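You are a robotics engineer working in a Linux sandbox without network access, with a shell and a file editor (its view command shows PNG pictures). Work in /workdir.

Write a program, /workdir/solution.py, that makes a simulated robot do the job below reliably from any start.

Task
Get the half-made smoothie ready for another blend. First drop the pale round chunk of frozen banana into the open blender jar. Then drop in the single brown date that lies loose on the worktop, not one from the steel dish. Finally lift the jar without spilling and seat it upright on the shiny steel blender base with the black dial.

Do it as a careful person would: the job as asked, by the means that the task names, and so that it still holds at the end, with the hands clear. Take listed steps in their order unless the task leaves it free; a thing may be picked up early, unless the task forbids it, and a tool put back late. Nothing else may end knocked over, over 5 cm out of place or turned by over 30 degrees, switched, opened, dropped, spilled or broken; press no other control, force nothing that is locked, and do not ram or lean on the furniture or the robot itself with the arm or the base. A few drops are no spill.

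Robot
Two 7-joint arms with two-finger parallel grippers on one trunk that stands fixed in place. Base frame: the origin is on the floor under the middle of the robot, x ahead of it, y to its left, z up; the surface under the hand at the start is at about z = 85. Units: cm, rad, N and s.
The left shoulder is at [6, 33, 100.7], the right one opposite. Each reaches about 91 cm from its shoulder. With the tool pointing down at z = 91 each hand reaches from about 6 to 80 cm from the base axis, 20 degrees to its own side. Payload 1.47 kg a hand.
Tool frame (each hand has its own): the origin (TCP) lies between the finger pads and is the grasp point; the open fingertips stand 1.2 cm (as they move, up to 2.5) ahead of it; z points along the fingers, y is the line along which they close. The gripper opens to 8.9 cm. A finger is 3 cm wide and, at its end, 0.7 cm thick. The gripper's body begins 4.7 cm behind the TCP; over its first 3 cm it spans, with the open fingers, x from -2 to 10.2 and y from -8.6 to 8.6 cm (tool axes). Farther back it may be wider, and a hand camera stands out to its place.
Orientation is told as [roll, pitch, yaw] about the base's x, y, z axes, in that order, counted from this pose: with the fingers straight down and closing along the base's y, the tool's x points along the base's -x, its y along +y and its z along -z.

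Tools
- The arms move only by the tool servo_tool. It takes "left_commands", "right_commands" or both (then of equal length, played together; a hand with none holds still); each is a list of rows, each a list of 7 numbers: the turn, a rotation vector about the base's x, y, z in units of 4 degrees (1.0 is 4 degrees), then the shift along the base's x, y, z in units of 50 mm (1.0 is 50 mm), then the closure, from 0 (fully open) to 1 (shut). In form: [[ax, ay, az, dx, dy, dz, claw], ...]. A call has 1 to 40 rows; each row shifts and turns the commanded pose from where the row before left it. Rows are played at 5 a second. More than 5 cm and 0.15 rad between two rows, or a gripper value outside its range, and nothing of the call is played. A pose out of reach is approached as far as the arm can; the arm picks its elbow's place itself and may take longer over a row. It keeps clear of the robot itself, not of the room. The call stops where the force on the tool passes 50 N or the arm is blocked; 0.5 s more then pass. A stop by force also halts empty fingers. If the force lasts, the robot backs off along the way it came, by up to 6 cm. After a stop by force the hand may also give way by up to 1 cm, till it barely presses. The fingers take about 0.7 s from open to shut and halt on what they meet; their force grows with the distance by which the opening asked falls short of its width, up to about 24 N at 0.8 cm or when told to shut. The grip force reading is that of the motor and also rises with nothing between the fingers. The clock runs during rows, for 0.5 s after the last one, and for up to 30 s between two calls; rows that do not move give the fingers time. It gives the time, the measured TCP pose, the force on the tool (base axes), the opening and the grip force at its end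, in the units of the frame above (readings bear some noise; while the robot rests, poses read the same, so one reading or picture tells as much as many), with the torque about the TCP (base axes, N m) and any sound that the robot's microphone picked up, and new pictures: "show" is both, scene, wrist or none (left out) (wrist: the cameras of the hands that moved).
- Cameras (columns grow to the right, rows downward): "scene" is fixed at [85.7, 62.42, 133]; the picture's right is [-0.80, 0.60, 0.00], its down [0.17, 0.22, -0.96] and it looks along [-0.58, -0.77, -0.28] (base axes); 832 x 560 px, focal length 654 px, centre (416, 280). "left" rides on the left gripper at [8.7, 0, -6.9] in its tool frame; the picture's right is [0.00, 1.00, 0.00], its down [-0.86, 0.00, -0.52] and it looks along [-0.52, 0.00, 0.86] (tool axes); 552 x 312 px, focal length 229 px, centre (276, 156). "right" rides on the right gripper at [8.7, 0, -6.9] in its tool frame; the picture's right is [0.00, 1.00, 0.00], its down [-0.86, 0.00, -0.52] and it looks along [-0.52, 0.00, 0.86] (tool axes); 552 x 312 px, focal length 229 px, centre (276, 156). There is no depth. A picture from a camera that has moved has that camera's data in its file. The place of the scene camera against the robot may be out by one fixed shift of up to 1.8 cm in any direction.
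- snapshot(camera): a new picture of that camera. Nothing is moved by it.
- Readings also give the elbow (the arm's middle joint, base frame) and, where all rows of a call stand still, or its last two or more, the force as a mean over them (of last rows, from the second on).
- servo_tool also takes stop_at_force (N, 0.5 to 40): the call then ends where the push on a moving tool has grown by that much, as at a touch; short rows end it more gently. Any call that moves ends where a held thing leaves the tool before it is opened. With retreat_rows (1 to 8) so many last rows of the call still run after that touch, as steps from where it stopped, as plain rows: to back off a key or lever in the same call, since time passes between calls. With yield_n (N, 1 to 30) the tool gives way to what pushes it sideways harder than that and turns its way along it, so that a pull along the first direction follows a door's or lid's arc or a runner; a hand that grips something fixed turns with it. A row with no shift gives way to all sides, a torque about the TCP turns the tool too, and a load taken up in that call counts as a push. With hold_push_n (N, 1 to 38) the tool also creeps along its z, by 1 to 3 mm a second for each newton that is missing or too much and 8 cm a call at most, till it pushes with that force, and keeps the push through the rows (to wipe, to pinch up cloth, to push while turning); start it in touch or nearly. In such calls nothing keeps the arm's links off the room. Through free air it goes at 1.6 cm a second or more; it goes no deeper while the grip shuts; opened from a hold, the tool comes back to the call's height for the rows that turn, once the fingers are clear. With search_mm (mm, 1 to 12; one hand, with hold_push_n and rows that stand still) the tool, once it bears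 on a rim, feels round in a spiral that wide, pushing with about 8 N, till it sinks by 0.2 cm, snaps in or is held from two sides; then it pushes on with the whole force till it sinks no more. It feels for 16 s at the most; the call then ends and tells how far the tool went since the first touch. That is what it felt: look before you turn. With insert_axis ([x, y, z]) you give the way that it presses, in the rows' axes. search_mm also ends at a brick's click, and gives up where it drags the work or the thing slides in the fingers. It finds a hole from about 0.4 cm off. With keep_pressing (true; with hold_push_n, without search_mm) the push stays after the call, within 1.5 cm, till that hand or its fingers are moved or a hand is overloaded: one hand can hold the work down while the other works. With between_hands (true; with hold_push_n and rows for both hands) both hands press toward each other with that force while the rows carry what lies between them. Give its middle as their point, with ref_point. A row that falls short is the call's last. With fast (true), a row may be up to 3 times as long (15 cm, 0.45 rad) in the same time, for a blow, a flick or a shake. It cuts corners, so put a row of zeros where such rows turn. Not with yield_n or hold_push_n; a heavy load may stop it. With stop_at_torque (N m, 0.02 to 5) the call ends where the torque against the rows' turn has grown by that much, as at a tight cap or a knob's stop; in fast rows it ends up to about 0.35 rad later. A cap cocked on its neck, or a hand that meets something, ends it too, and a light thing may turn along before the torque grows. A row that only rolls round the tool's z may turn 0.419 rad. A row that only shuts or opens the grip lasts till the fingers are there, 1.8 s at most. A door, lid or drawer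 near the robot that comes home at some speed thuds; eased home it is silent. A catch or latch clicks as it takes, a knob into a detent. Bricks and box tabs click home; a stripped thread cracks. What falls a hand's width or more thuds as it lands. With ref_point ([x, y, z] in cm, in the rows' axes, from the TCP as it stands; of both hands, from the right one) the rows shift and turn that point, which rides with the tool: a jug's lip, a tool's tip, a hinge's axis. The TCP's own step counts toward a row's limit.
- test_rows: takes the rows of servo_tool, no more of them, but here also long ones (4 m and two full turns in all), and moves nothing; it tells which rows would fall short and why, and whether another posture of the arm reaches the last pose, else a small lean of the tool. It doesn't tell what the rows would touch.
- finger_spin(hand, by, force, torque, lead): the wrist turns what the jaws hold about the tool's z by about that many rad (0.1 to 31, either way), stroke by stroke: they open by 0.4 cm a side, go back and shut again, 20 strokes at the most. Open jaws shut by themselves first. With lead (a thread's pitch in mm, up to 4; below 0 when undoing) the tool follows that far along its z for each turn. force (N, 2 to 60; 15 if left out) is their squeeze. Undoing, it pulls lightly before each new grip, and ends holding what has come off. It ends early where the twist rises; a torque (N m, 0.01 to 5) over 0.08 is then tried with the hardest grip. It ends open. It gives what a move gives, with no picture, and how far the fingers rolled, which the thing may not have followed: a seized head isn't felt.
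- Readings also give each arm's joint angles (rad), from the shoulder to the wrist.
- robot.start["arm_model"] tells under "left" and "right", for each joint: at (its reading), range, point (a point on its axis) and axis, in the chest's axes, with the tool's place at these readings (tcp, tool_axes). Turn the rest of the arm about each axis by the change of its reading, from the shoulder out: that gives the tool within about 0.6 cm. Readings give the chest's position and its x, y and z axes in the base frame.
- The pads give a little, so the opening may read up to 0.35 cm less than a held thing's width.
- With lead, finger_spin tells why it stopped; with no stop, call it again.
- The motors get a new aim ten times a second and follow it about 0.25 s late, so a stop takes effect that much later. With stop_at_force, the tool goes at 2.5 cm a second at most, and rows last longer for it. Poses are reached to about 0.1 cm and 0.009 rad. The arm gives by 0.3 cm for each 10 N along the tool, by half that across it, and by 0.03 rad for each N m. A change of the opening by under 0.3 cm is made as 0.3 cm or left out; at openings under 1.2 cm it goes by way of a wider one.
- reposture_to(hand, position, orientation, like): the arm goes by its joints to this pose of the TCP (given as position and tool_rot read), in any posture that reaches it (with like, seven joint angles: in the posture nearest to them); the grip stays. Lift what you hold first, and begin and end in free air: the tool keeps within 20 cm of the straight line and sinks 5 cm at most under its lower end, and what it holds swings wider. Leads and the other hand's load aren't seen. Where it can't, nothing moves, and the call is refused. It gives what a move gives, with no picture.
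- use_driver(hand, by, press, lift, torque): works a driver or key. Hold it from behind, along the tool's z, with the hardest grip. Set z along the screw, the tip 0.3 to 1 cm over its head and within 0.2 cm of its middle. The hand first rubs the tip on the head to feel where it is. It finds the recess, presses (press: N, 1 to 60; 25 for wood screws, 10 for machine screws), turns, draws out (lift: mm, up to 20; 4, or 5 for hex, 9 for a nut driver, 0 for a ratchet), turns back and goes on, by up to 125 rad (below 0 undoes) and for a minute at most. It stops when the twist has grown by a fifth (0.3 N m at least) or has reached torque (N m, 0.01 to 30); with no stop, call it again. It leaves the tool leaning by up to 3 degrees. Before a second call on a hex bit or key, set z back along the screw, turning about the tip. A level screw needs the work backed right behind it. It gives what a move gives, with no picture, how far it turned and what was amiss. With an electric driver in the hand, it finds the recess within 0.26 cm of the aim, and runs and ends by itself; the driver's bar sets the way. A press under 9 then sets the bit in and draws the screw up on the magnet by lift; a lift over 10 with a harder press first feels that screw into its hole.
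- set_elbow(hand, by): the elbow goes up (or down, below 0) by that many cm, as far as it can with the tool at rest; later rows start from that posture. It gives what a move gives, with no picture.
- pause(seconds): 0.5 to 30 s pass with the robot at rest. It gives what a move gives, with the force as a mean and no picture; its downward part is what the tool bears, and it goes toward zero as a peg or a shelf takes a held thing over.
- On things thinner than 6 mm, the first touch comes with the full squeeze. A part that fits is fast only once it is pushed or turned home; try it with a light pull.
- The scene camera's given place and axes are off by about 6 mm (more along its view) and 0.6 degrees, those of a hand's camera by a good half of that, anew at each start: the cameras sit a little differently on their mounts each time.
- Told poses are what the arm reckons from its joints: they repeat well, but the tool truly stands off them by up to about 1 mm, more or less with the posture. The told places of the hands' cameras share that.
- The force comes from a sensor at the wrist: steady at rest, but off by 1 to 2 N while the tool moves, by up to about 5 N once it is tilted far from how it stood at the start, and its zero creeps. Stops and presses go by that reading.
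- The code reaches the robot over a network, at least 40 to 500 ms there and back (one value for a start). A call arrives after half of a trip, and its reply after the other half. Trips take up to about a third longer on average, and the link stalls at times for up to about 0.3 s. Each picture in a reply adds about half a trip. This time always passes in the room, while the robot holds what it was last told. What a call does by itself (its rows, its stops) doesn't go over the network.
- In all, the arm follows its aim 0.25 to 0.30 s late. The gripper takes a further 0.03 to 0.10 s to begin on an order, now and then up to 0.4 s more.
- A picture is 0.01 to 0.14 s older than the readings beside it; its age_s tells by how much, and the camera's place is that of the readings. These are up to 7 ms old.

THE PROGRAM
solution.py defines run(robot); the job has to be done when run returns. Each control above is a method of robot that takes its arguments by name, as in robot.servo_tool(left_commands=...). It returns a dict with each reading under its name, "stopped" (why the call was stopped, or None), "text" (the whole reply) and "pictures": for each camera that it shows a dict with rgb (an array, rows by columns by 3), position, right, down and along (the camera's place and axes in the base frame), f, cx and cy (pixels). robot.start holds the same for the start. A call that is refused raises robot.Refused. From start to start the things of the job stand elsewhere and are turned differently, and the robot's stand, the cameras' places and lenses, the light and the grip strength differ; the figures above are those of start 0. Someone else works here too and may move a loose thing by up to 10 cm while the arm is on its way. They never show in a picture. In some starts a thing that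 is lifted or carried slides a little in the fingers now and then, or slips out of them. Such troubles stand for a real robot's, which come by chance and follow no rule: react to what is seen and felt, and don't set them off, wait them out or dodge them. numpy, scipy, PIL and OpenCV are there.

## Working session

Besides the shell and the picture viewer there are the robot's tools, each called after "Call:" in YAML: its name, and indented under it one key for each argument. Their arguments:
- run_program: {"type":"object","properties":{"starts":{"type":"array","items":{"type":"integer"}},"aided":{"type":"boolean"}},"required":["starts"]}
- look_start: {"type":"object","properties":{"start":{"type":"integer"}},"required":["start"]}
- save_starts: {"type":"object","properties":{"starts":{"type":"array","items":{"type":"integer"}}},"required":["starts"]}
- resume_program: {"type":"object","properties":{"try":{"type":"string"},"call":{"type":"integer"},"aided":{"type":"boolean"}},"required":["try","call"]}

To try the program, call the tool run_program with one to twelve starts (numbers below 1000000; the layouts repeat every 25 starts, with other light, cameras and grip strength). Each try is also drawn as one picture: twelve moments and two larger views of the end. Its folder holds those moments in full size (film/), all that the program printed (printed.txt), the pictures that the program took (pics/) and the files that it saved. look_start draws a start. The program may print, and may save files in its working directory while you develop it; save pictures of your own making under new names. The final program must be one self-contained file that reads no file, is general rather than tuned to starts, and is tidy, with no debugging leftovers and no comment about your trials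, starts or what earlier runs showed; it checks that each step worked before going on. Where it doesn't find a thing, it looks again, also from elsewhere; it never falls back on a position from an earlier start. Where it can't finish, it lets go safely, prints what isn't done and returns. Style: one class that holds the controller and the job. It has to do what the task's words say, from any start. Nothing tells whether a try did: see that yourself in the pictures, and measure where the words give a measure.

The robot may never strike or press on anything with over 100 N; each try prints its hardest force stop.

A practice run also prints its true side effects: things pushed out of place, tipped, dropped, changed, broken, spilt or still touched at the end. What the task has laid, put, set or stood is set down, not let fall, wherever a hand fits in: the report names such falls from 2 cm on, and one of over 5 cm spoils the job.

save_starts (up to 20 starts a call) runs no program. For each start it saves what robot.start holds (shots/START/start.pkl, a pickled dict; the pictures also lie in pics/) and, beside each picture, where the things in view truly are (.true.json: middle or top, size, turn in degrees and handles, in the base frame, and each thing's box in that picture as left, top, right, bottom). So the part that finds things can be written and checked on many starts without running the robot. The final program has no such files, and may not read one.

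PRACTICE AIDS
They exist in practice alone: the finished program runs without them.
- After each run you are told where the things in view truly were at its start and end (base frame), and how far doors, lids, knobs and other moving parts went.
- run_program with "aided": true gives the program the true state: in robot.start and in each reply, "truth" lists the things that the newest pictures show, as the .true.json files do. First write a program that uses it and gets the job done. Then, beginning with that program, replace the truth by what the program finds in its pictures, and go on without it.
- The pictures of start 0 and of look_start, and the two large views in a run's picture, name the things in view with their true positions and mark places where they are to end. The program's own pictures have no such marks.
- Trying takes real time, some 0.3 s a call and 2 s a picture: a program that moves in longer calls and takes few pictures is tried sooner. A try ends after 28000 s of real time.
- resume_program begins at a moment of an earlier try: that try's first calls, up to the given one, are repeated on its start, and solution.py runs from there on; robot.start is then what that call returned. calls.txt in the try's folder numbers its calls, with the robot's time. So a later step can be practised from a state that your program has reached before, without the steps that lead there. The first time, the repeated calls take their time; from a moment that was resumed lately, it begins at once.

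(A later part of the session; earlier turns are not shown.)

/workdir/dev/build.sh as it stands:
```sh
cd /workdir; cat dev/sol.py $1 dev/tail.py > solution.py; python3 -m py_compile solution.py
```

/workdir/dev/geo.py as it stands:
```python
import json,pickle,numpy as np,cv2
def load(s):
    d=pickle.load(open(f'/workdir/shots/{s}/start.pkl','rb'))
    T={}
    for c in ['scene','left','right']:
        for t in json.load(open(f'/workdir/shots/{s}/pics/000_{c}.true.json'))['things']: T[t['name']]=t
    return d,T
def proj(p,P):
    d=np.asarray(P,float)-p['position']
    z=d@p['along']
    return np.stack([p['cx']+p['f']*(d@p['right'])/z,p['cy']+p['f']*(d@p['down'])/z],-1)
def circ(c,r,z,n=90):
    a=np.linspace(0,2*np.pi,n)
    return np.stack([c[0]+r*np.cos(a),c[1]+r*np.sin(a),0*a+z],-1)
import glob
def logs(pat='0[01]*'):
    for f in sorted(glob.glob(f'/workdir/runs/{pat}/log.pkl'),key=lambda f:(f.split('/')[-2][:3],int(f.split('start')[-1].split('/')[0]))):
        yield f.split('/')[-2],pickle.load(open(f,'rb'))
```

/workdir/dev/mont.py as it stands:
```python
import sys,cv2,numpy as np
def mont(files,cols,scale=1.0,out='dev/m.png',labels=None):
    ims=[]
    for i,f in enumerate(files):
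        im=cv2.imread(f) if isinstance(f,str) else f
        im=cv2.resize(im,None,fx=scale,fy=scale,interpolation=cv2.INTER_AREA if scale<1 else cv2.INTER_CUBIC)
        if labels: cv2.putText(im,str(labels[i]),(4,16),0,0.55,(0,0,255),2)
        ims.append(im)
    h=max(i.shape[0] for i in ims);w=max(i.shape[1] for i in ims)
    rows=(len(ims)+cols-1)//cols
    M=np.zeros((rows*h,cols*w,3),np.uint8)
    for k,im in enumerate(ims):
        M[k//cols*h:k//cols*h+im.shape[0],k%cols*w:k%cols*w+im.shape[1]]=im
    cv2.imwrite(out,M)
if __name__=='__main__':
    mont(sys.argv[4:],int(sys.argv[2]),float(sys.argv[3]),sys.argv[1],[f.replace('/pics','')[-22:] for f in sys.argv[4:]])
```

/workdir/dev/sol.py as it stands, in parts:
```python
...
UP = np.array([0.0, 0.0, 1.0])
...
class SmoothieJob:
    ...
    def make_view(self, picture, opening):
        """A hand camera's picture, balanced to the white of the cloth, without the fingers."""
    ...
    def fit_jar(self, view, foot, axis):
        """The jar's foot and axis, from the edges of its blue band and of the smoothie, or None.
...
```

View /workdir/dev/m.png

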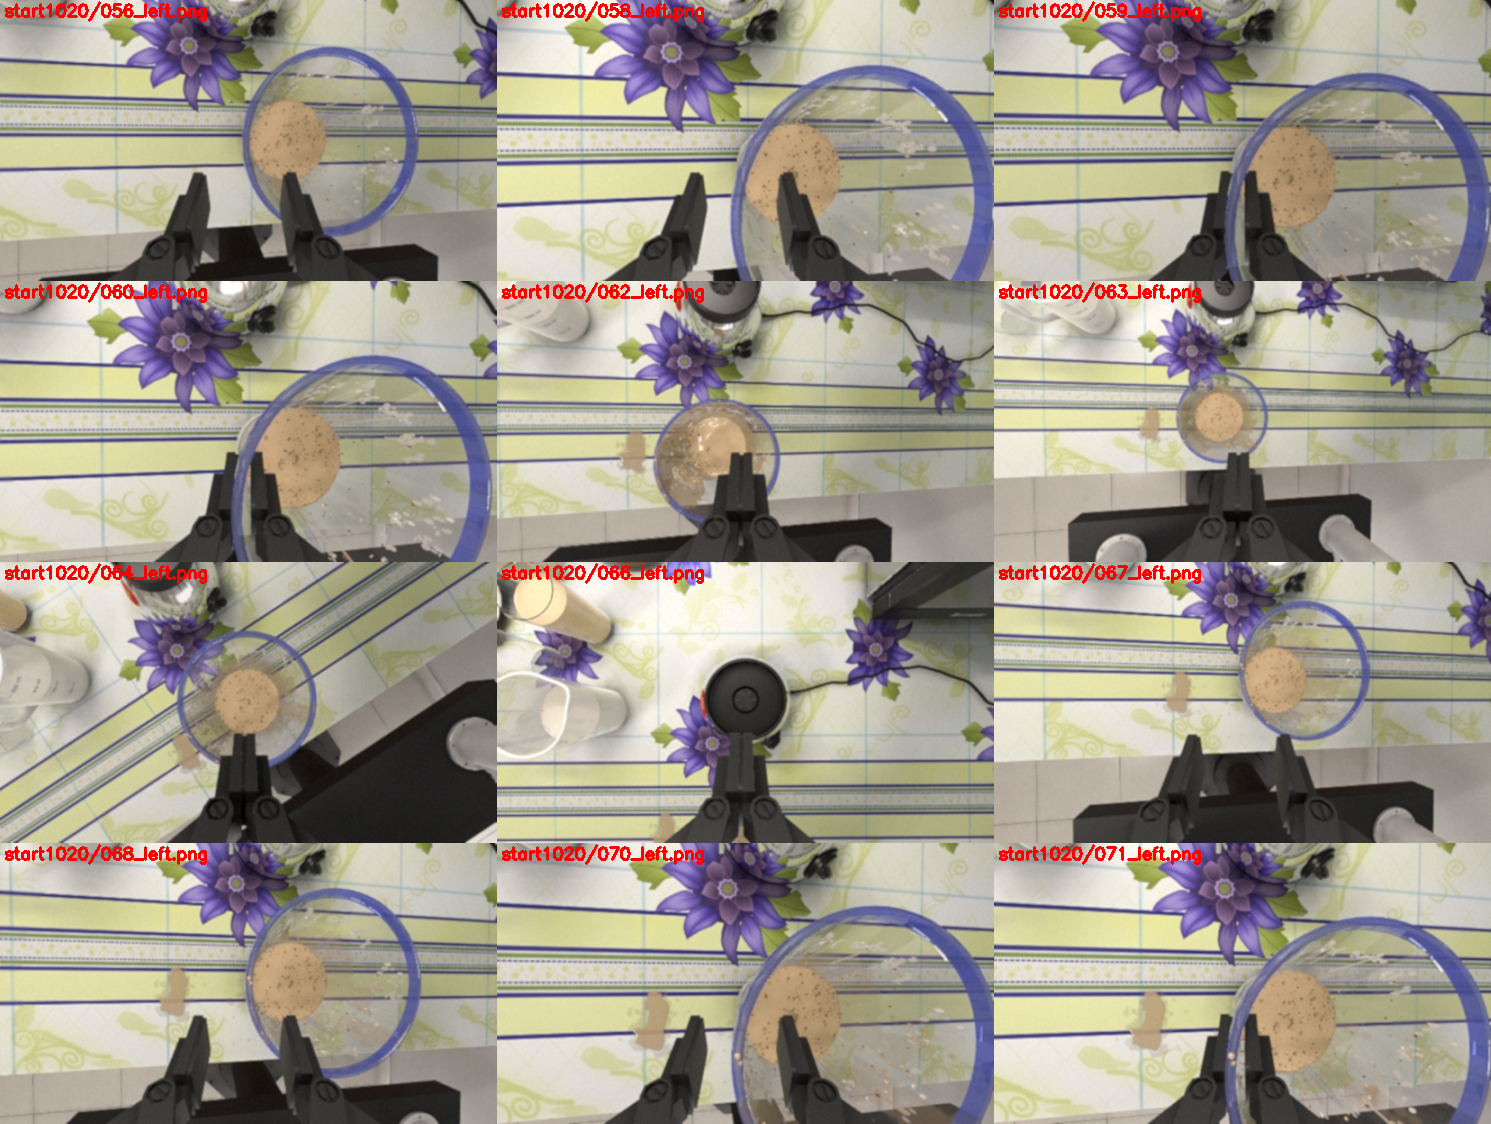

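```bash
cd /workdir && P=runs/022_start1018/pics; python3 - <<'E'
import json,glob
P='runs/022_start1018/pics'
for f in sorted(glob.glob(P+'/*.json'))[25:]:
    j=json.load(open(f)); print(f[-14:-5], j['position'], end=' | ')
E
```

```text
046_right [45.53, -10.92, 114.82] | 051_right [44.98, -11.21, 123.38] | 053_right [37.98, -34.23, 130.72] | /054_left [74.13, 6.22, 124.63] | /055_left [40.27, -2.23, 122.97] | /057_left [44.05, -4.01, 117.41] | /058_left [47.11, -4.64, 111.85] | /060_left [47.05, -4.62, 111.84] | /061_left [46.54, -4.73, 114.98] | /062_left [46.3, -4.97, 130.06] | /064_left [77.12, 14.88, 129.29] | /065_left [77.21, 14.84, 126.14] | /067_left [77.14, 14.86, 129.62] | /068_left [46.57, -3.92, 129.64] | /070_left [46.42, -3.93, 116.88] | /071_left [46.41, -3.9, 113.03] | /072_left [46.4, -3.92, 111.9] | /075_left [41.26, -2.64, 120.32] | /076_left [43.58, -12.38, 124.37] | /078_left [74.14, 6.16, 124.67] | /079_left [39.82, -2.65, 123.1] | /080_left [43.81, -3.64, 117.56] | /082_left [47.04, -4.22, 111.95] | /083_left [46.99, -4.21, 111.95] | /084_left [46.54, -4.05, 114.84] | /085_left [46.67, -3.99, 129.72] | /087_left [46.42, -3.47, 116.95] | /088_left [46.56, -3.05, 114.64] | /089_left [46.53, -2.98, 113.75] | /092_left [41.38, -1.44, 122.17] | /093_left [43.32, -12.36, 124.39] | /094_left [74.23, 6.09, 124.7] | /095_left [39.76, -2.7, 123.0] | /096_left [43.98, -3.56, 117.44] | /098_left [47.04, -4.25, 111.94] | /099_left [47.03, -4.36, 111.9] | /100_left [46.47, -4.23, 115.0] | /101_left [46.5, -4.04, 129.66] | /102_left [77.38, 14.95, 129.17] | /104_left [77.38, 15.32, 126.5] | /105_left [77.55, 15.29, 126.26] | /106_left [77.68, 15.24, 126.19] | /107_left [77.61, 15.32, 126.21] | /108_left [77.58, 15.33, 124.26] | /111_left [72.52, 17.0, 132.76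] | /112_left [37.88, 33.93, 130.7] | 
```

```bash
cd /workdir && ls runs | tr '\n' ' '; cat dev/stat.py; for r in runs/*_start10 runs/*_start23; do echo == $r; [ -f $r/log.txt ] && grep -n -A9 '> bring_jar_over_seat' $r/log.txt | cut -c1-260 | head -14; done
```

```text
003_start0 004_start0 008_start0 009_start1 009_start2 009_start3 009_start4 010_start10 010_start11 010_start12 010_start13 010_start14 010_start15 010_start16 010_start5 010_start6 010_start7 010_start8 010_start9 011_start16 011_start8 012_start2 013_start16 013_start2 014_start10 014_start13 014_start15 014_start17 014_start18 014_start20 014_start3 014_start7 015_start0 015_start1 015_start10 015_start11 015_start12 015_start14 015_start16 015_start4 015_start5 015_start6 015_start8 015_start9 016_start125 016_start19 016_start21 016_start22 016_start23 016_start24 017_start119 017_start121 017_start122 017_start123 017_start124 017_start125 018_start122 018_start124 018_start125 019_start202 019_start227 019_start253 019_start318 019_start343 019_start370 019_start417 019_start445 019_start463 019_start507 019_start540 019_start568 020_start605 020_start631 020_start664 020_start698 021_start1000 021_start1001 021_start1002 021_start1003 021_start1004 021_start1005 021_start1006 021_start1007 021_start1008 021_start1009 021_start1010 021_start1011 022_start1012 022_start1013 022_start1014 022_start1015 022_start1016 022_start1017 022_start1018 022_start1019 022_start1020 022_start1021 022_start1022 022_start1023 import sys,glob,re,numpy as np
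for f in sorted(glob.glob(f'/workdir/runs/{sys.argv[1]}/log.txt'),key=lambda f:(f.split('/')[-2][:3],int(f.split('start')[-1].split('/')[0]))):
    L=open(f).read().split('\n');out=[];t=0;prev=None;stack=[];pos={};t0=0;w=None
    for l in L:
        m=re.match(r'\s*\[([\d.]+)\]',l)
        if m:
            t=float(m[1]);w=float(re.search(r' w (\S+) ',l)[1])
            if 'left the tool' in l: out.append(f'LOST@{stack[-1]}')
            elif 'stopped' in l and 'lower' not in stack: out.append(f'stop@{stack[-1]}')
            for k,c in re.findall(r' ([BDJS])\[([^\]]*)\]',l):
                c=np.array(eval(c))
                if k in pos and abs(c[2]-pos[k][2])<0.5 and c[2]<{'J':95,'S':99}.get(k,87) and np.linalg.norm(c-pos[k])>0.8: out.append(f'{k} moved {np.linalg.norm(c-pos[k]):.1f}@{stack[-1]}')
                pos[k]=c
        m=re.match(r'(\s*)> (\w+)',l)
        if m: stack=stack[:len(m[1])-1]+[m[2]]
        m=re.match(r'(\s*)< (\w+)',l)
        if m and stack and m[2]==stack[-1]: stack.pop()
        if '> pinch_jar' in l: prev=None
        if '< measure_held False' in l: out.append(f'unseen(w{w})@{stack[-1][:5]}')
        m=re.search(r'measure_held True foot \[(.*?)\] tilt \[(.*?)\] rim_t \[(.*?)\] ax_t \[(.*?)\]',l)
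        if m:
            ft,tl,r,a=[np.array(x.split(),float) for x in m.groups()]
            if prev is None: t0=t
            elif np.linalg.norm(r-prev[0])>0.3 or np.linalg.norm(a-prev[1])>1.5: out.append(f'slide {np.linalg.norm(r-prev[0]):.1f}/{np.linalg.norm(a-prev[1]):.0f}deg z{ft[2]:.0f} t{t-t0:.0f} {stack[-1][:5]}')
            prev=r,a
        if 'Traceback' in l: out.append('CRASH')
    print(f.split('/')[-2],'; '.join(out))
== runs/010_start10
== runs/014_start10
116:  > bring_jar_over_seat ()
117-   [130.3] #32 l [ 50.05  12.   104.62  10.31  29.56 185.19] F [-0.3, 0.0, -7.4] w 0.65 28.2  J[50.4, 5.6, 96.0] t0 y170.0  
118-   < measure_held True foot [50.22  1.39 85.21] tilt [ 2.42 10.56] rim_t [-0.46  6.86  2.71] ax_t [ 30.68  -1.56 -48.36]
119-  < bring_jar_over_seat False 
120-  > put_jar_back ()
121-   [132.6] #33 l [ 49.63  10.09 114.18   4.53  31.23 182.21] F [-0.4, 0.3, 0.6] w 0.0 22.4  J[50.2, 7.8, 94.4] t0 y168.0 stopped in row 7 (left hand): the held thing left the tool; the commanded pose is now the measured one 
122-   [135.9] #34 l [ 49.56  12.56 123.4   -2.12  32.2  178.59] F [-0.4, 0.4, 0.8] w 0.0 22.6   
123-   [144.0] #35 l [ 49.58  12.56 108.53  -2.12  32.6  178.59] F [-0.5, 0.5, 0.8] w 0.0 22.6   
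124-   [146.9] #36 l [ 49.6   12.55 106.79  -1.6   32.37 178.99] F [-0.6, 0.5, 0.7] w 0.0 22.8   
125-   > lower (82.00)
--
157:  > bring_jar_over_seat ()
158-   [179.6] #46 l [ 50.2   16.03 104.83  10.08  29.62 185.13] F [-0.1, 0.1, -6.8] w 0.68 28.0  J[50.6, 9.8, 97.3] t1 y-177.0  
159-   < measure_held True foot [50.67  9.7  87.84] tilt [ 0.07 -0.37] rim_t [0.57 6.59 0.03] ax_t [ 28.4    9.17 -48.91]
== runs/015_start10
118:  > bring_jar_over_seat ()
119-   [130.6] #32 l [ 50.23  12.05 104.39   9.57  29.39 184.79] F [-0.3, -0.1, -6.9] w 0.65 28.4  J[50.5, 5.7, 95.2] t1 y171.0  
120-   < measure_held True foot [50.36  5.14 85.46] tilt [1.24 0.41] rim_t [-0.36  6.63  1.72] ax_t [ 29.25   7.97 -48.62]
121-  < bring_jar_over_seat False 
122-  > put_jar_back ()
123-   > lower (82.00)
124-    [133.7] #33 l [ 50.27  12.11 103.51  10.31  29.62 185.31] F [0.3, -0.4, -3.8] w 0.65 28.1  J[50.6, 5.6, 94.4] t0 y171.0 stopped in row 10  
125-    < measure_held True foot [50.7   5.6  85.04] tilt [ 0.08 -0.28] rim_t [-0.24  6.52  1.31] ax_t [ 28.4    9.28 -48.89]
126-   < lower True 
127-  < put_jar_back None 
--
148:  > bring_jar_over_seat ()
149-   [156.5] #40 l [ 50.21  11.85 104.92  10.2   29.68 185.08] F [-0.2, 0.2, -6.3] w 0.65 28.0  J[50.5, 5.7, 97.4] t0 y171.0  
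150-   < measure_held True foot [50.55  5.45 87.93] tilt [0.44 0.05] rim_t [0.54 6.55 0.03] ax_t [ 28.74   8.91 -48.76]
== runs/016_start23
144:  > bring_jar_over_seat ()
145-   [167.5] #46 l [ 40.01  21.7  104.82   9.91  29.22 184.79] F [0.6, -0.3, -7.1] w 0.66 27.7  J[40.4, 15.5, 97.2] t1 y-32.0  
146-   < measure_held True foot [40.27 16.14 88.01] tilt [-0.16 -1.06] rim_t [ 0.91  6.35 -1.08] ax_t [ 27.82  10.15 -49.05]
147-   [169.4] #47 l [ 40.1   21.79 111.75  11.    28.88 185.31] F [0.1, -0.1, 0.5] w 0.0 21.2  J[40.2, 18.3, 94.4] t0 y-32.0 stopped in row 4 (left hand): the held thing left the tool; the commanded pose is now the measured one 
148-   < measure_held False 
149-  < bring_jar_over_seat False 
150-  [171.3] #48 l [ 35.12  23.28 120.41  11.12  28.99 185.42] F [0.0, 0.0, 1.2] w 0.0 21.1   
151-  > locate_seat ()
152-   [174.8] #49 l [ 64.49   7.13 114.47   0.17  30.77 180.02] F [0.0, 0.2, 0.5] w 0.0 21.4   
153-   < spot_collar (0.75,[68.61  7.02],0.00) 
--
169:  > bring_jar_over_seat ()
170-   [190.2] #54 l [ 39.76  24.83 104.69   9.91  28.93 184.9 ] F [-0.5, -0.3, -7.1] w 0.66 27.4  J[40.1, 18.6, 97.1] t1 y-35.0  
171-   < measure_held True foot [40.   19.18 87.81] tilt [-0.26 -0.86] rim_t [ 0.78  6.36 -1.03] ax_t [ 27.46   9.96 -49.29]
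```

```bash
cd /workdir && P=runs/022_start1018/pics; python3 dev/mont.py dev/m.png 3 0.9 $P/060_left.png $P/061_left.png $P/062_left.png $P/064_left.png $P/065_left.png $P/067_left.png $P/083_left.png $P/084_left.png $P/085_left.png $P/087_left.png $P/101_left.png $P/107_left.png
```

```text
(no output)
```

View /workdir/dev/m.png

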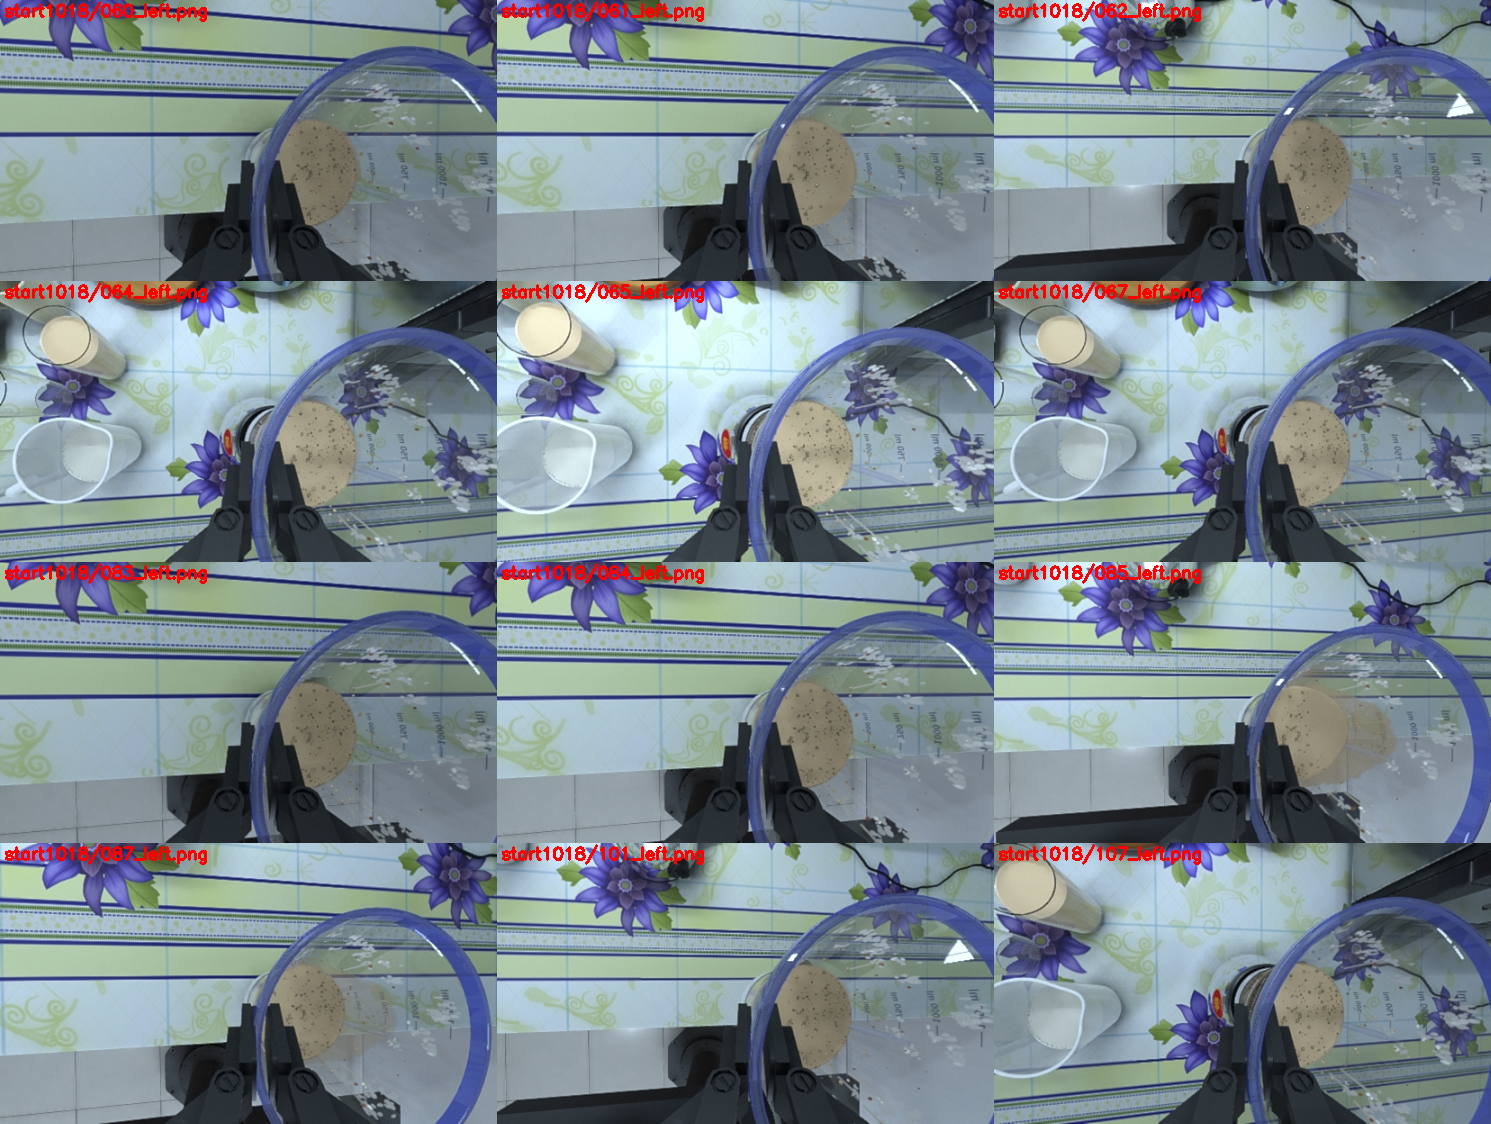

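```bash
cd /workdir && cp dev/sol.py dev/sol_v2.py && sh dev/build.sh
```

```text
(no output)
```

Call:
run_program:
  starts: [1018,1020]
  aided: true

```text
start 1018: the program ran to its end; ended at 179 s after 63 calls; force stops 0; side effects: none; picture: runs/023_start1018/film.png
truly, at the start (base frame, cm): frozen banana chunk middle [39.6, 40.8, 86.2], turned 57.0 degrees; blender jar middle [43.1, -12.0, 94.4], turned 4.0 degrees; pitted date middle [54.6, -10.2, 85.8], turned 62.0 degrees; blender seat top [73.8, 6.9, 97.4], turned -90.0 degrees
truly, at the end (base frame, cm): blender jar middle [73.7, 6.9, 106.8], turned 10.0 degrees; blender seat top [73.8, 6.9, 97.4], turned -90.0 degrees
truly, parts that move: blender drive coupling turns from 0 (shut) to 360 (open) degrees: 0 at the start, 0 to 0 on the way, 0 at the end; blender speed dial turns from 0 (shut) to 100 (open) degrees: 0 at the start, 0 to 0 on the way, 0 at the end; right cupboard door turns from 0 (shut) to 108 (open) degrees: 0 at the start, 0 to 0 on the way, 0 at the end
Done: the banana and the date are in the jar, and the jar is seated on its base.
t 179.2 {'find': '5/5', 'pick_up': '2/2', 'release_in_jar': '2/2', 'pinch_jar': '2/2', 'bring_jar_over_seat': '1/2', 'lower': '2/2', 'measure_held': '10/11'}

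start 1020: the program ran to its end; ended at 143 s after 51 calls; force stops 0; side effects: none; picture: runs/023_start1020/film.png
truly, at the start (base frame, cm): frozen banana chunk middle [51.0, 12.8, 86.2], turned 46.0 degrees; blender jar middle [46.0, 0.4, 94.4], turned 175.0 degrees; pitted date middle [35.9, -41.8, 85.8], turned -111.0 degrees; blender seat top [68.8, 6.9, 97.4], turned -90.0 degrees
truly, at the end (base frame, cm): blender jar middle [68.7, 7.0, 106.8], turned 171.0 degrees; plastic milk jug middle [66.1, 35.5, 92.5], turned 120.0 degrees; tall glass middle [64.0, 48.0, 91.8], turned -90.0 degrees
truly, parts that move: blender drive coupling turns from 0 (shut) to 360 (open) degrees: 0 at the start, 0 to 0 on the way, 0 at the end; blender speed dial turns from 0 (shut) to 100 (open) degrees: 0 at the start, 0 to 0 on the way, 0 at the end; food processor dial turns from 0 (shut) to 60 (open) degrees: 0 at the start, 0 to 0 on the way, 0 at the end; pulse button slides from 0 (shut) to 3 (open) mm: -0 at the start, -0 to -0 on the way, -0 at the end; left cupboard door turns from 0 (shut) to 108 (open) degrees: 0 at the start, 0 to 0 on the way, 0 at the end; right cupboard door turns from 0 (shut) to 108 (open) degrees: 0 at the start, 0 to 0 on the way, 0 at the end
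Done: the banana and the date are in the jar, and the jar is seated on its base.
t 142.9 {'find': '4/4', 'pick_up': '2/2', 'release_in_jar': '2/2', 'pinch_jar': '1/1', 'bring_jar_over_seat': '1/1', 'lower': '1/1', 'measure_held': '7/7'}
```

```bash
cd /workdir && cp dev/sol.py solution.py; sed -n '/> seat_jar/,$p' runs/023_start1018/log.txt | cut -c1-230 | head -60; cat dev/showfit.py; cat dev/data.py | head -40
```

```text
 > seat_jar ()
  > locate_seat ()
   [105.0] #24 r [  34.88  -34.12  120.06    0.     35.98 -179.79] F [0.0, 0.1, 0.1] w 5.99 0.0   
   [108.2] #25 l [ 70.36   6.21 114.38  -0.11  30.88 179.98] F [0.0, 0.0, 1.0] w 5.99 0.2   
   < spot_collar (0.92,[74.5   6.19],0.00) 
   < fit_seat [74.25  6.21 97.87] ([0.93], 1)
  < locate_seat None [74.25  6.21 97.4 ]
  > take_jar_from_worktop ()
   [110.9] #26 l [ 36.54  -3.87 112.7   10.31  29.62 185.31] F [0.3, -0.1, -0.1] w 4.4 0.1   
   < spot_rim (0.99,[ 43.58 -12.97],0.00) 
   > pinch_jar ([ 43.58 -12.97  85.  ],[0. 0. 1.])
    [114.6] #27 l [ 40.07  -5.68 107.2   10.31  29.51 185.19] F [-0.1, 0.3, 0.5] w 4.4 0.1   
    < fit_jar ([ 43.64 -12.79  85.49],[-0.01  0.01  1.  ]) ([0.96, 0.88, 0.69], 6)
    [118.1] #28 l [ 43.18  -6.26 101.61  10.31  29.51 185.08] F [0.0, 0.2, 0.4] w 4.4 0.1   
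    < fit_jar ([ 43.57 -12.74  85.47],[-0.01  0.01  1.  ]) ([0.87, 0.79, 0.52], 6)
    [120.5] #29 l [ 43.15  -6.26 101.62  10.26  29.62 185.02] F [-1.5, 0.4, 0.5] w 0.67 27.6  J[43.3, -12.4, 94.5] t1 y8.0  
    < fit_jar ([ 43.61 -13.41  85.44],[0.02 0.01 1.  ]) ([0.82, 0.62, 0.42], 6)
    < measure_held True foot [ 43.61 -13.41  84.97] tilt [1.43 0.24] rim_t [ 1.48  7.26 -0.89] ax_t [ 29.34   8.23 -48.52]
   < pinch_jar True 
  < take_jar_from_worktop None 
  > bring_jar_over_seat ()
   [122.5] #30 l [ 42.89  -6.23 104.68   9.68  31.23 184.9 ] F [1.4, 0.9, -7.2] w 1.23 16.7  J[42.8, -10.8, 95.2] t14 y4.0  
   < fit_jar None ([0.91, 0.45, 0.1], 42)
   < measure_held False 
  < bring_jar_over_seat False 
  > put_jar_back ()
   [127.2] #31 l [ 42.44  -5.55 102.77  10.77  30.88 185.48] F [-0.5, 0.9, -4.3] w 0.64 27.8  J[42.7, -12.0, 94.4] t1 y8.0  
   < measure_held True foot [ 43.32 -12.    85.4 ] tilt [-0.9  -1.03] rim_t [ 0.84  6.87 -0.43] ax_t [ 28.31   9.8  -48.84]
   > lower (82.00)
    [128.8] #32 l [ 42.45  -5.51 102.74  11.    30.88 185.59] F [0.1, -0.2, -5.2] w 0.64 27.9  J[42.7, -11.9, 94.4] t1 y8.0 stopped in row 3 ( 
    < measure_held True foot [ 43.09 -12.71  85.05] tilt [0.55 0.11] rim_t [0.84 7.2  0.04] ax_t [ 29.66   8.87 -48.21]
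   < lower True 
  < put_jar_back None 
  [131.2] # l [ 42.49  -5.6  102.75  10.89  30.88 185.53] F [0.0, 0.2, 0.3] w 4.45 0.1   
  [133.1] #33 l [ 37.28  -4.24 111.15  11.    30.88 185.59] F [0.0, 0.4, 0.1] w 4.45 0.1   
  > find (jar,left)
   < spot_rim (1.05,[ 43.15 -12.8 ],0.00) 
   [135.9] #34 l [ 40.72  -9.8  114.02  -0.29  30.94 128.8 ] F [-0.6, 1.5, 0.1] w 4.45 0.0   
   < spot_rim (1.04,[ 42.33 -12.64],0.00) 
  < find [ 42.33 -12.64   0.  ] 
  > locate_seat ()
   [139.5] #35 l [ 70.28   6.13 114.52  -0.52  31.   179.62] F [0.1, -0.2, 0.4] w 4.45 0.0   
   < spot_collar (0.79,[74.39  6.2 ],0.00) 
   < fit_seat [74.22  6.2  97.81] ([0.96], 1)
  < locate_seat None [74.22  6.2  97.4 ]
  > take_jar_from_worktop ()
   [142.5] #36 l [ 35.38  -4.63 112.93   9.91  29.68 185.08] F [0.4, 0.0, 0.2] w 4.45 0.1   
   < spot_rim (0.99,[ 43.18 -12.79],0.00) 
   > pinch_jar ([ 43.18 -12.79  85.  ],[0. 0. 1.])
    [146.3] #37 l [ 39.5   -5.69 107.41   9.91  29.62 185.02] F [0.0, 0.2, 0.6] w 4.45 0.2   
    < fit_jar ([ 43.24 -12.73  85.47],[-0.01  0.01  1.  ]) ([0.94, 0.9, 0.78], 6)
    [149.9] #38 l [ 42.69  -6.42 101.86   9.91  29.62 185.02] F [-0.1, 0.3, 0.2] w 4.45 0.0   
    < fit_jar ([ 43.2  -12.6   85.48],[-0.01  0.    1.  ]) ([0.8, 0.83, 0.7], 6)
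    [152.3] #39 l [ 42.67  -6.4  101.83   9.57  29.74 184.79] F [-1.0, 1.7, 0.4] w 0.67 27.9  J[42.8, -12.5, 94.5] t1 y10.0  
    < fit_jar ([ 43.18 -13.26  85.5 ],[ 0.01 -0.    1.  ]) ([0.88, 0.78, 0.59], 6)
    < measure_held True foot [ 43.18 -13.26  85.02] tilt [ 1.22 -0.51] rim_t [ 1.37  7.22 -0.87] ax_t [ 29.04   8.52 -48.65]
   < pinch_jar True 
  < take_jar_from_worktop None 
  > bring_jar_over_seat ()
   [154.3] #40 l [ 42.34  -6.22 104.76  10.49  30.71 185.31] F [0.1, 0.0, -7.0] w 0.67 28.0  J[42.6, -12.3, 97.4] t1 y9.0  
from data import *
from mont import mont
import sol,sys
from sol import *
np.set_printoptions(precision=2,suppress=True,linewidth=170)
J=sol.SmoothieJob.__new__(sol.SmoothieJob)
ims=[];lab=[]
for n,L in logs(sys.argv[1]):
    for i in map(int,sys.argv[2:]):
        e=L[i];v=J.make_view(e['pic'],e['read']['left_gripper_width']);f=cen(e['T'],'j')-[0,0,9.4]
        r=J.fit_jar(v,f,UP);print(i,f,r,e['pic'].get('age_s'))
        im=e['pic']['rgb'][...,::-1].copy()
        if r is not None:
            for rad,h in BAND_OUTSIDE+SMOOTHIE_TOP:
                a=r[1];e1=np.cross([0,1,0],a);e1/=np.linalg.norm(e1)
                for p in J.project(v,r[0]+h*a+J.ring(rad,50)@[e1,np.cross(a,e1)]): cv2.circle(im,tuple(np.round(p).astype(int)),1,(0,0,255),-1)
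        ims.append(im);lab.append(i)
mont(ims,3,1.1,'m1.png',lab)
import sys;sys.path.insert(0,'/workdir/dev')
from geo import *
K={'b':'frozen banana chunk','d':'pitted date','j':'blender jar','s':'blender seat'}
def cen(T,k):
    t=T.get(K[k]);return None if t is None else np.array(t.get('centre',t.get('top')))
def items(starts=range(100),pat='0[01][09]*'):
    for s in starts:
        d,T=load(s)
        for c in ['left','right']: yield f'{s}{c[0]}','start',d['pictures'][c],d[c+'_gripper_width'],T
    if pat:
      for n,L in logs(pat):
        for e in L:
            if e['tag']!='start': yield n[4:],e['tag'].replace('frozen banana chunk','B').replace('pitted date','D'),e['pic'],e['read'][e['cam']+'_gripper_width'],e['T']
```

```bash
cd /workdir && python3 dev/stat.py '0[12]*' | cut -c1-250 | tail -62
```

```text
010_start13 
010_start14 
010_start15 
010_start16 
011_start8 
011_start16 
012_start2 slide 0.4/1deg z103 t4 bring
013_start2 slide 0.7/1deg z102 t9 bring; slide 0.4/1deg z100 t11 set_j; slide 0.7/2deg z99 t100 set_j; slide 0.6/2deg z102 t147 put_j; slide 0.6/2deg z88 t153 put_j; slide 0.3/1deg z99 t11 set_j; slide 0.3/1deg z100 t46 set_j; slide 0.4/1deg z99 t47 
013_start16 slide 0.5/0deg z87 t1 bring; slide 0.3/1deg z103 t4 bring; slide 0.4/1deg z103 t7 bring; slide 0.5/1deg z99 t36 set_j; slide 0.4/1deg z100 t37 set_j; slide 0.3/1deg z100 t53 set_j; slide 0.4/1deg z99 t57 set_j; slide 0.3/1deg z100 t59 set
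014_start3 slide 0.4/1deg z102 t12 bring
014_start7 
014_start10 slide 3.2/11deg z85 t3 bring; LOST@put_jar_back; slide 3.6/0deg z85 t25 lower; J moved 1.3@put_jar_back; J moved 0.9@put_jar_back; slide 2.0/1deg z101 t7 bring
014_start13 slide 0.4/1deg z88 t3 bring; slide 0.5/1deg z102 t7 bring
014_start15 
014_start17 
014_start18 slide 0.4/0deg z88 t3 bring; slide 1.3/0deg z101 t14 bring
014_start20 slide 0.9/3deg z87 t3 bring
015_start0 
015_start1 slide 0.9/1deg z102 t9 bring
015_start4 
015_start5 slide 0.3/1deg z103 t6 bring
015_start6 
015_start8 slide 0.5/0deg z87 t2 bring; slide 0.4/2deg z103 t5 bring; unseen(w0.72)@bring; slide 0.6/1deg z102 t5 bring
015_start9 
015_start10 slide 2.2/2deg z85 t2 bring; slide 0.4/2deg z85 t5 lower
015_start11 
015_start12 slide 0.4/2deg z102 t9 bring
015_start14 slide 0.6/0deg z97 t19 lower
015_start16 slide 0.2/2deg z88 t2 bring
016_start19 
016_start21 B moved 1.8@release_in_jar
016_start22 slide 0.4/2deg z102 t7 bring
016_start23 LOST@bring_jar_over_seat; unseen(w0.0)@bring
016_start24 
016_start125 
017_start119 slide 0.3/1deg z103 t8 bring
017_start121 slide 0.5/2deg z102 t10 bring; slide 0.4/2deg z100 t13 set_j
017_start122 
017_start123 
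017_start124 slide 0.3/1deg z88 t2 bring; stop@locate_seat
017_start125 
018_start122 
018_start124 
018_start125 J moved 0.8@pinch_jar; slide 0.1/2deg z88 t2 bring
019_start202 slide 0.5/2deg z88 t2 bring; slide 0.6/2deg z103 t5 bring
019_start227 
019_start253 
019_start318 
019_start343 
019_start370 slide 0.3/2deg z88 t2 bring; slide 0.3/2deg z103 t4 bring; slide 0.4/2deg z103 t8 bring
019_start417 
019_start445 slide 1.1/3deg z87 t2 bring; slide 0.6/2deg z86 t4 put_j; slide 0.7/2deg z87 t2 bring
019_start463 
019_start507 slide 0.2/2deg z88 t2 bring; slide 0.4/0deg z103 t5 bring
019_start540 
019_start568 unseen(w1.12)@bring; slide 1.1/1deg z85 t7 put_j; slide 0.3/1deg z88 t2 bring; slide 0.3/1deg z103 t5 bring
020_start605 slide 0.7/1deg z102 t9 bring; slide 0.5/2deg z99 t95 set_j; slide 0.4/3deg z103 t198 put_j; slide 0.4/1deg z88 t2 bring
020_start631 slide 0.4/1deg z103 t5 bring; slide 0.2/2deg z103 t182 put_j
020_start664 slide 0.5/2deg z102 t190 put_j; slide 0.3/1deg z90 t193 put_j
020_start698 slide 0.3/1deg z103 t133 put_j; slide 0.3/1deg z90 t136 put_j; slide 0.6/1deg z87 t2 bring; slide 0.5/0deg z102 t4 bring
023_start1018 unseen(w1.23)@bring; slide 0.9/2deg z85 t7 put_j; slide 0.6/2deg z85 t8 lower; slide 0.1/2deg z88 t2 bring
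023_start1020 
```

```bash
cd /workdir/dev && cat ../runs/022_start1018/pics/065_left.json; cat > ev12.py <<'E'
import json,cv2,sys
from sol import *
import sol
np.set_printoptions(precision=2,suppress=True,linewidth=170)
def pic(f):
    j=json.load(open(f+'.json'));j['rgb']=cv2.imread(f+'.png')[...,::-1].copy();return j
class T(SmoothieJob):
    def __init__(s): s.sups=[]
    def fit_outlines(s,*a):
        r=super().fit_outlines(*a)
        if len(r[2])==3: s.sups.append((r[2].round(2),r[0].round(2),r[1].round(3)))
        return r
if __name__=='__main__':
    J=T();P='../runs/022_start1018/pics/'
    loc=None
    for n in '060 061 062 064 065 067 068 101 102 104 105 106 107 108'.split():
        p=pic(P+n+'_left');v=J.make_view(p,0.67);J.sups=[]
        if loc is None or n=='101': f,a=v['position']+[-3.45,-8.8,-26.4],UP
        else: f,a=v['position']+v['axes']@loc[0],v['axes']@loc[1]
        r=J.fit_jar(v,f,a)
        print(n,r,[s[0] for s in J.sups][:3],len(J.sups))
        if r is not None: loc=((r[0]-v['position'])@v['axes'],r[1]@v['axes'])
E
python3 ev12.py
```

```text
{"position": [77.21, 14.84, 126.14], "right": [0.0018, -0.9869, 0.1612], "down": [-1.0, -0.0016, 0.0014], "along": [-0.0011, -0.1612, -0.9869], "f": 229.3, "cx": 276.0, "cy": 156.0, "age_s": 0.046}060 [array([ 43.64, -13.4 ,  85.39]), array([0.01, 0.01, 1.  ])] [array([0.85, 0.66, 0.53]), array([0.85, 0.66, 0.53]), array([0.36, 0.34, 0.12])] 3
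061 [array([ 43.46, -13.45,  88.41]), array([0.  , 0.01, 1.  ])] [array([0.74, 0.76, 0.72]), array([0.27, 0.19, 0.08]), array([0.27, 0.28, 0.12])] 3
062 [array([ 43.54, -13.23, 103.54]), array([-0.01, -0.01,  1.  ])] [array([0.82, 0.7 , 0.67]), array([0.82, 0.7 , 0.67]), array([0.82, 0.7 , 0.67])] 3
064 [array([ 74.23,   6.21, 102.95]), array([-0.01,  0.01,  1.  ])] [array([0.55, 0.29, 0.04]), array([0.49, 0.28, 0.07]), array([0.53, 0.33, 0.1 ])] 21
065 [array([74.19,  6.33, 99.84]), array([-0.01,  0.  ,  1.  ])] [array([0.62, 0.27, 0.09]), array([0.52, 0.06, 0.18]), array([0.34, 0.27, 0.1 ])] 21
067 None [array([0.6 , 0.26, 0.05]), array([0.46, 0.35, 0.12]), array([0.5 , 0.3 , 0.09])] 21
068 [array([ 43.76, -12.63, 103.25]), array([-0.02,  0.01,  1.  ])] [array([0.82, 0.71, 0.66]), array([0.82, 0.71, 0.66]), array([0.82, 0.71, 0.66])] 3
101 [array([ 43.57, -12.5 , 103.2 ]), array([-0.02, -0.  ,  1.  ])] [array([0.88, 0.68, 0.6 ]), array([0.88, 0.68, 0.6 ]), array([0.88, 0.68, 0.6 ])] 3
102 [array([ 74.12,   6.27, 102.44]), array([-0.  , -0.01,  1.  ])] [array([0.56, 0.62, 0.66]), array([0.42, 0.33, 0.12]), array([0.35, 0.18, 0.1 ])] 3
104 [array([ 74.37,   6.45, 100.  ]), array([-0.02, -0.  ,  1.  ])] [array([0.94, 0.57, 0.68]), array([0.26, 0.31, 0.08]), array([0.3 , 0.33, 0.07])] 3
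105 [array([74.25,  6.36, 99.92]), array([-0.01,  0.  ,  1.  ])] [array([0.97, 0.61, 0.7 ]), array([0.39, 0.23, 0.14]), array([0.3 , 0.16, 0.08])] 3
106 [array([74.22,  6.1 , 99.88]), array([-0.  ,  0.01,  1.  ])] [array([1.  , 0.57, 0.72]), array([0.35, 0.18, 0.12]), array([0.33, 0.2 , 0.07])] 3
107 [array([74.14,  6.18, 99.9 ]), array([-0.  ,  0.01,  1.  ])] [array([0.94, 0.62, 0.7 ]), array([0.36, 0.25, 0.13]), array([0.29, 0.19, 0.08])] 3
108 [array([74.18,  6.17, 97.97]), array([-0.01,  0.01,  1.  ])] [array([0.97, 0.65, 0.71]), array([0.48, 0.17, 0.11]), array([0.53, 0.07, 0.12])] 3
```

```bash
cd /workdir/dev && cat ev8.py; echo ------; cat ev9.py; echo -----; cat ev11.py; echo ----; cat geo.py | head -40; nproc
```

```text
from data import *
import sol,time,sys,os
from sol import *
np.set_printoptions(precision=2,suppress=True,linewidth=170)
class K(sol.SmoothieJob):
    def __init__(s): s.sup=[]
    def fit_outlines(s,*a):
        r=super().fit_outlines(*a)
        if len(r[2])==3: s.sup.append(r)
        return r
J=K()
rng=np.random.default_rng(0)
cases=[];good=[];wrong=[]
for n,L in [x for p in sys.argv[1:] for x in logs(p)]:
    for i,e in enumerate(L):
        if any(k in e['tag'] for k in ('jar lift','jar over','bring','put_jar','set_jar')) and 0.3<e['read']['left_gripper_width']<1.3:
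            v=J.make_view(e['pic'],e['read']['left_gripper_width']);f=cen(e['T'],'j')-[0,0,9.4]
            J.sup=[];r=J.fit_jar(v,f+[0,0,1.],UP);b=max(J.sup,key=lambda q:sum(q[2]))
            t=e['T']['blender jar'].get('tilt')
            if r is None: print('none',n,i,t,b[2]);continue
            d=r[0]+9.4*r[1]-cen(e['T'],'j');tl=np.degrees(np.arccos(r[1][2]))
            if np.abs(d).max()>1.2 or abs(tl-t)>2.5 or len(J.sup)>3: print('odd',n,i,t,tl,d,b[2],len(J.sup))
            cases.append((n+' '+str(i),v,r,np.array(e['read']['left_position'])));good.append(b[2])
good=np.array(good);print(len(cases),np.percentile(np.c_[good,good.mean(1)],[0,2,10,50],axis=0))
for sig in (8,):
    ok=0;bad=[];t0=time.time()
    for n,v,r,p in cases:
        R=Rotation.from_rotvec(rng.normal(size=3)*np.radians(sig));t=rng.normal(size=3)*[.3,.1,.2]+[0,0,rng.uniform(0,3.5)]
        J.sup=[];q=J.fit_jar(v,p+R.apply(r[0]-p)+t,R.apply(r[1]))
        wrong+=[(*x[2],x[2].mean(),np.linalg.norm(x[0]-r[0])) for x in J.sup if np.linalg.norm(x[0]-r[0])>0.3]
        if q is not None and np.linalg.norm(q[0]-r[0])<0.2: ok+=1
        else: bad.append((n,None if q is None else round(float(np.linalg.norm(q[0]-r[0])),2),max(J.sup,key=lambda q:sum(q[2]))[2],int(np.degrees(R.magnitude()))))
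    print(sig,ok,len(cases),round((time.time()-t0)/len(cases),2),bad)
wrong=np.array(wrong);print(len(wrong));print(wrong[np.argsort(-wrong[:,3])[:12]])
------
from data import *
from mont import mont
import sol,sys
np.set_printoptions(precision=2,suppress=True,linewidth=170)
J=sol.SmoothieJob.__new__(sol.SmoothieJob);J.grasp=None
R=[]
for n,L in [x for p in sys.argv[1:] for x in logs(p)]:
    for i,e in enumerate(L):
        T=e['T'];p,j,s=cen(T,'b'),cen(T,'j'),cen(T,'s')
        if p is None or j is None or s is None or j[2]>95 or 'release' in e['tag'] or 'seat_jar' in e['tag']: continue
        v=J.make_view(e['pic'],e['read'][e['cam']+'_gripper_width']);J.jar=np.r_[j[:2],85];J.seat=s
        sc,q,hd=J.spot_food(v,'banana')
        if q is None: continue
        R.append((sc,np.linalg.norm(q-p[:2]) if 80<p[2]<87 else 99,T[K['b']]['tilt']>30,n,i,q,e['pic'],np.linalg.norm(q-e['pic']['position'][:2]),hd,T[K['b']]))
for f in (0,1):
    g=[r for r in R if r[1]<2.5 and r[2]==f]
    if g: print('fallen' if f else 'upright',len(g),np.percentile([r[0] for r in g],[0,10,25,50,75]),'from above',np.percentile([r[0] for r in g if r[7]<8],[0,10,25,50]),'err',np.percentile([r[1] for r in g if r[7]<8],[50,90,100]))
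bad=sorted([r for r in R if r[1]>=2.5],key=lambda r:-r[0]);print('false from above',[round(float(r[0]),2) for r in bad if r[7]<8][:10])
ims=[];lab=[]
for r in bad[:12]:
    p=np.clip(proj(r[6],np.r_[r[5],87.3]).astype(int),0,[551,311]);im=cv2.copyMakeBorder(r[6]['rgb'][...,::-1],40,40,40,40,cv2.BORDER_CONSTANT)
    ims.append(im[p[1]:p[1]+80,p[0]:p[0]+80].copy());lab.append(f'{r[0]:.2f} {r[3][9:]}#{r[4]} d{r[7]:.0f}')
mont(ims,6,2.5,'m1.png',lab)
-----
from data import *
import sol,sys
J=sol.SmoothieJob.__new__(sol.SmoothieJob);J.grasp=None;rng=np.random.default_rng(0)
R=[]
for n,L in [x for p in sys.argv[1:] for x in logs(p)]:
    for i,e in enumerate(L):
        T=e['T'];j,s=cen(T,'j'),cen(T,'s')
        if 'pick_up' not in e['tag']: continue
        k='b' if e['cam']=='left' else 'd';p=cen(T,k)
        if p[2]>87: continue
        v=J.make_view(e['pic'],e['read'][e['cam']+'_gripper_width']);J.jar=np.r_[j[:2]+(p-j)[:2]/np.linalg.norm((p-j)[:2]),85];J.seat=s
        sc,q,hd=J.spot_food(v,{'b':'banana','d':'date'}[k])
        R.append((round(float(sc),2),n,i,k,None if q is None else round(float(np.linalg.norm(q-p[:2])),1)))
print(len(R),sorted(R)[:10])
----
import json,pickle,numpy as np,cv2
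def load(s):
    d=pickle.load(open(f'/workdir/shots/{s}/start.pkl','rb'))
    T={}
    for c in ['scene','left','right']:
        for t in json.load(open(f'/workdir/shots/{s}/pics/000_{c}.true.json'))['things']: T[t['name']]=t
    return d,T
def proj(p,P):
    d=np.asarray(P,float)-p['position']
    z=d@p['along']
    return np.stack([p['cx']+p['f']*(d@p['right'])/z,p['cy']+p['f']*(d@p['down'])/z],-1)
def circ(c,r,z,n=90):
    a=np.linspace(0,2*np.pi,n)
    return np.stack([c[0]+r*np.cos(a),c[1]+r*np.sin(a),0*a+z],-1)
import glob
def logs(pat='0[01]*'):
    for f in sorted(glob.glob(f'/workdir/runs/{pat}/log.pkl'),key=lambda f:(f.split('/')[-2][:3],int(f.split('start')[-1].split('/')[0]))):
        yield f.split('/')[-2],pickle.load(open(f,'rb'))
2
```

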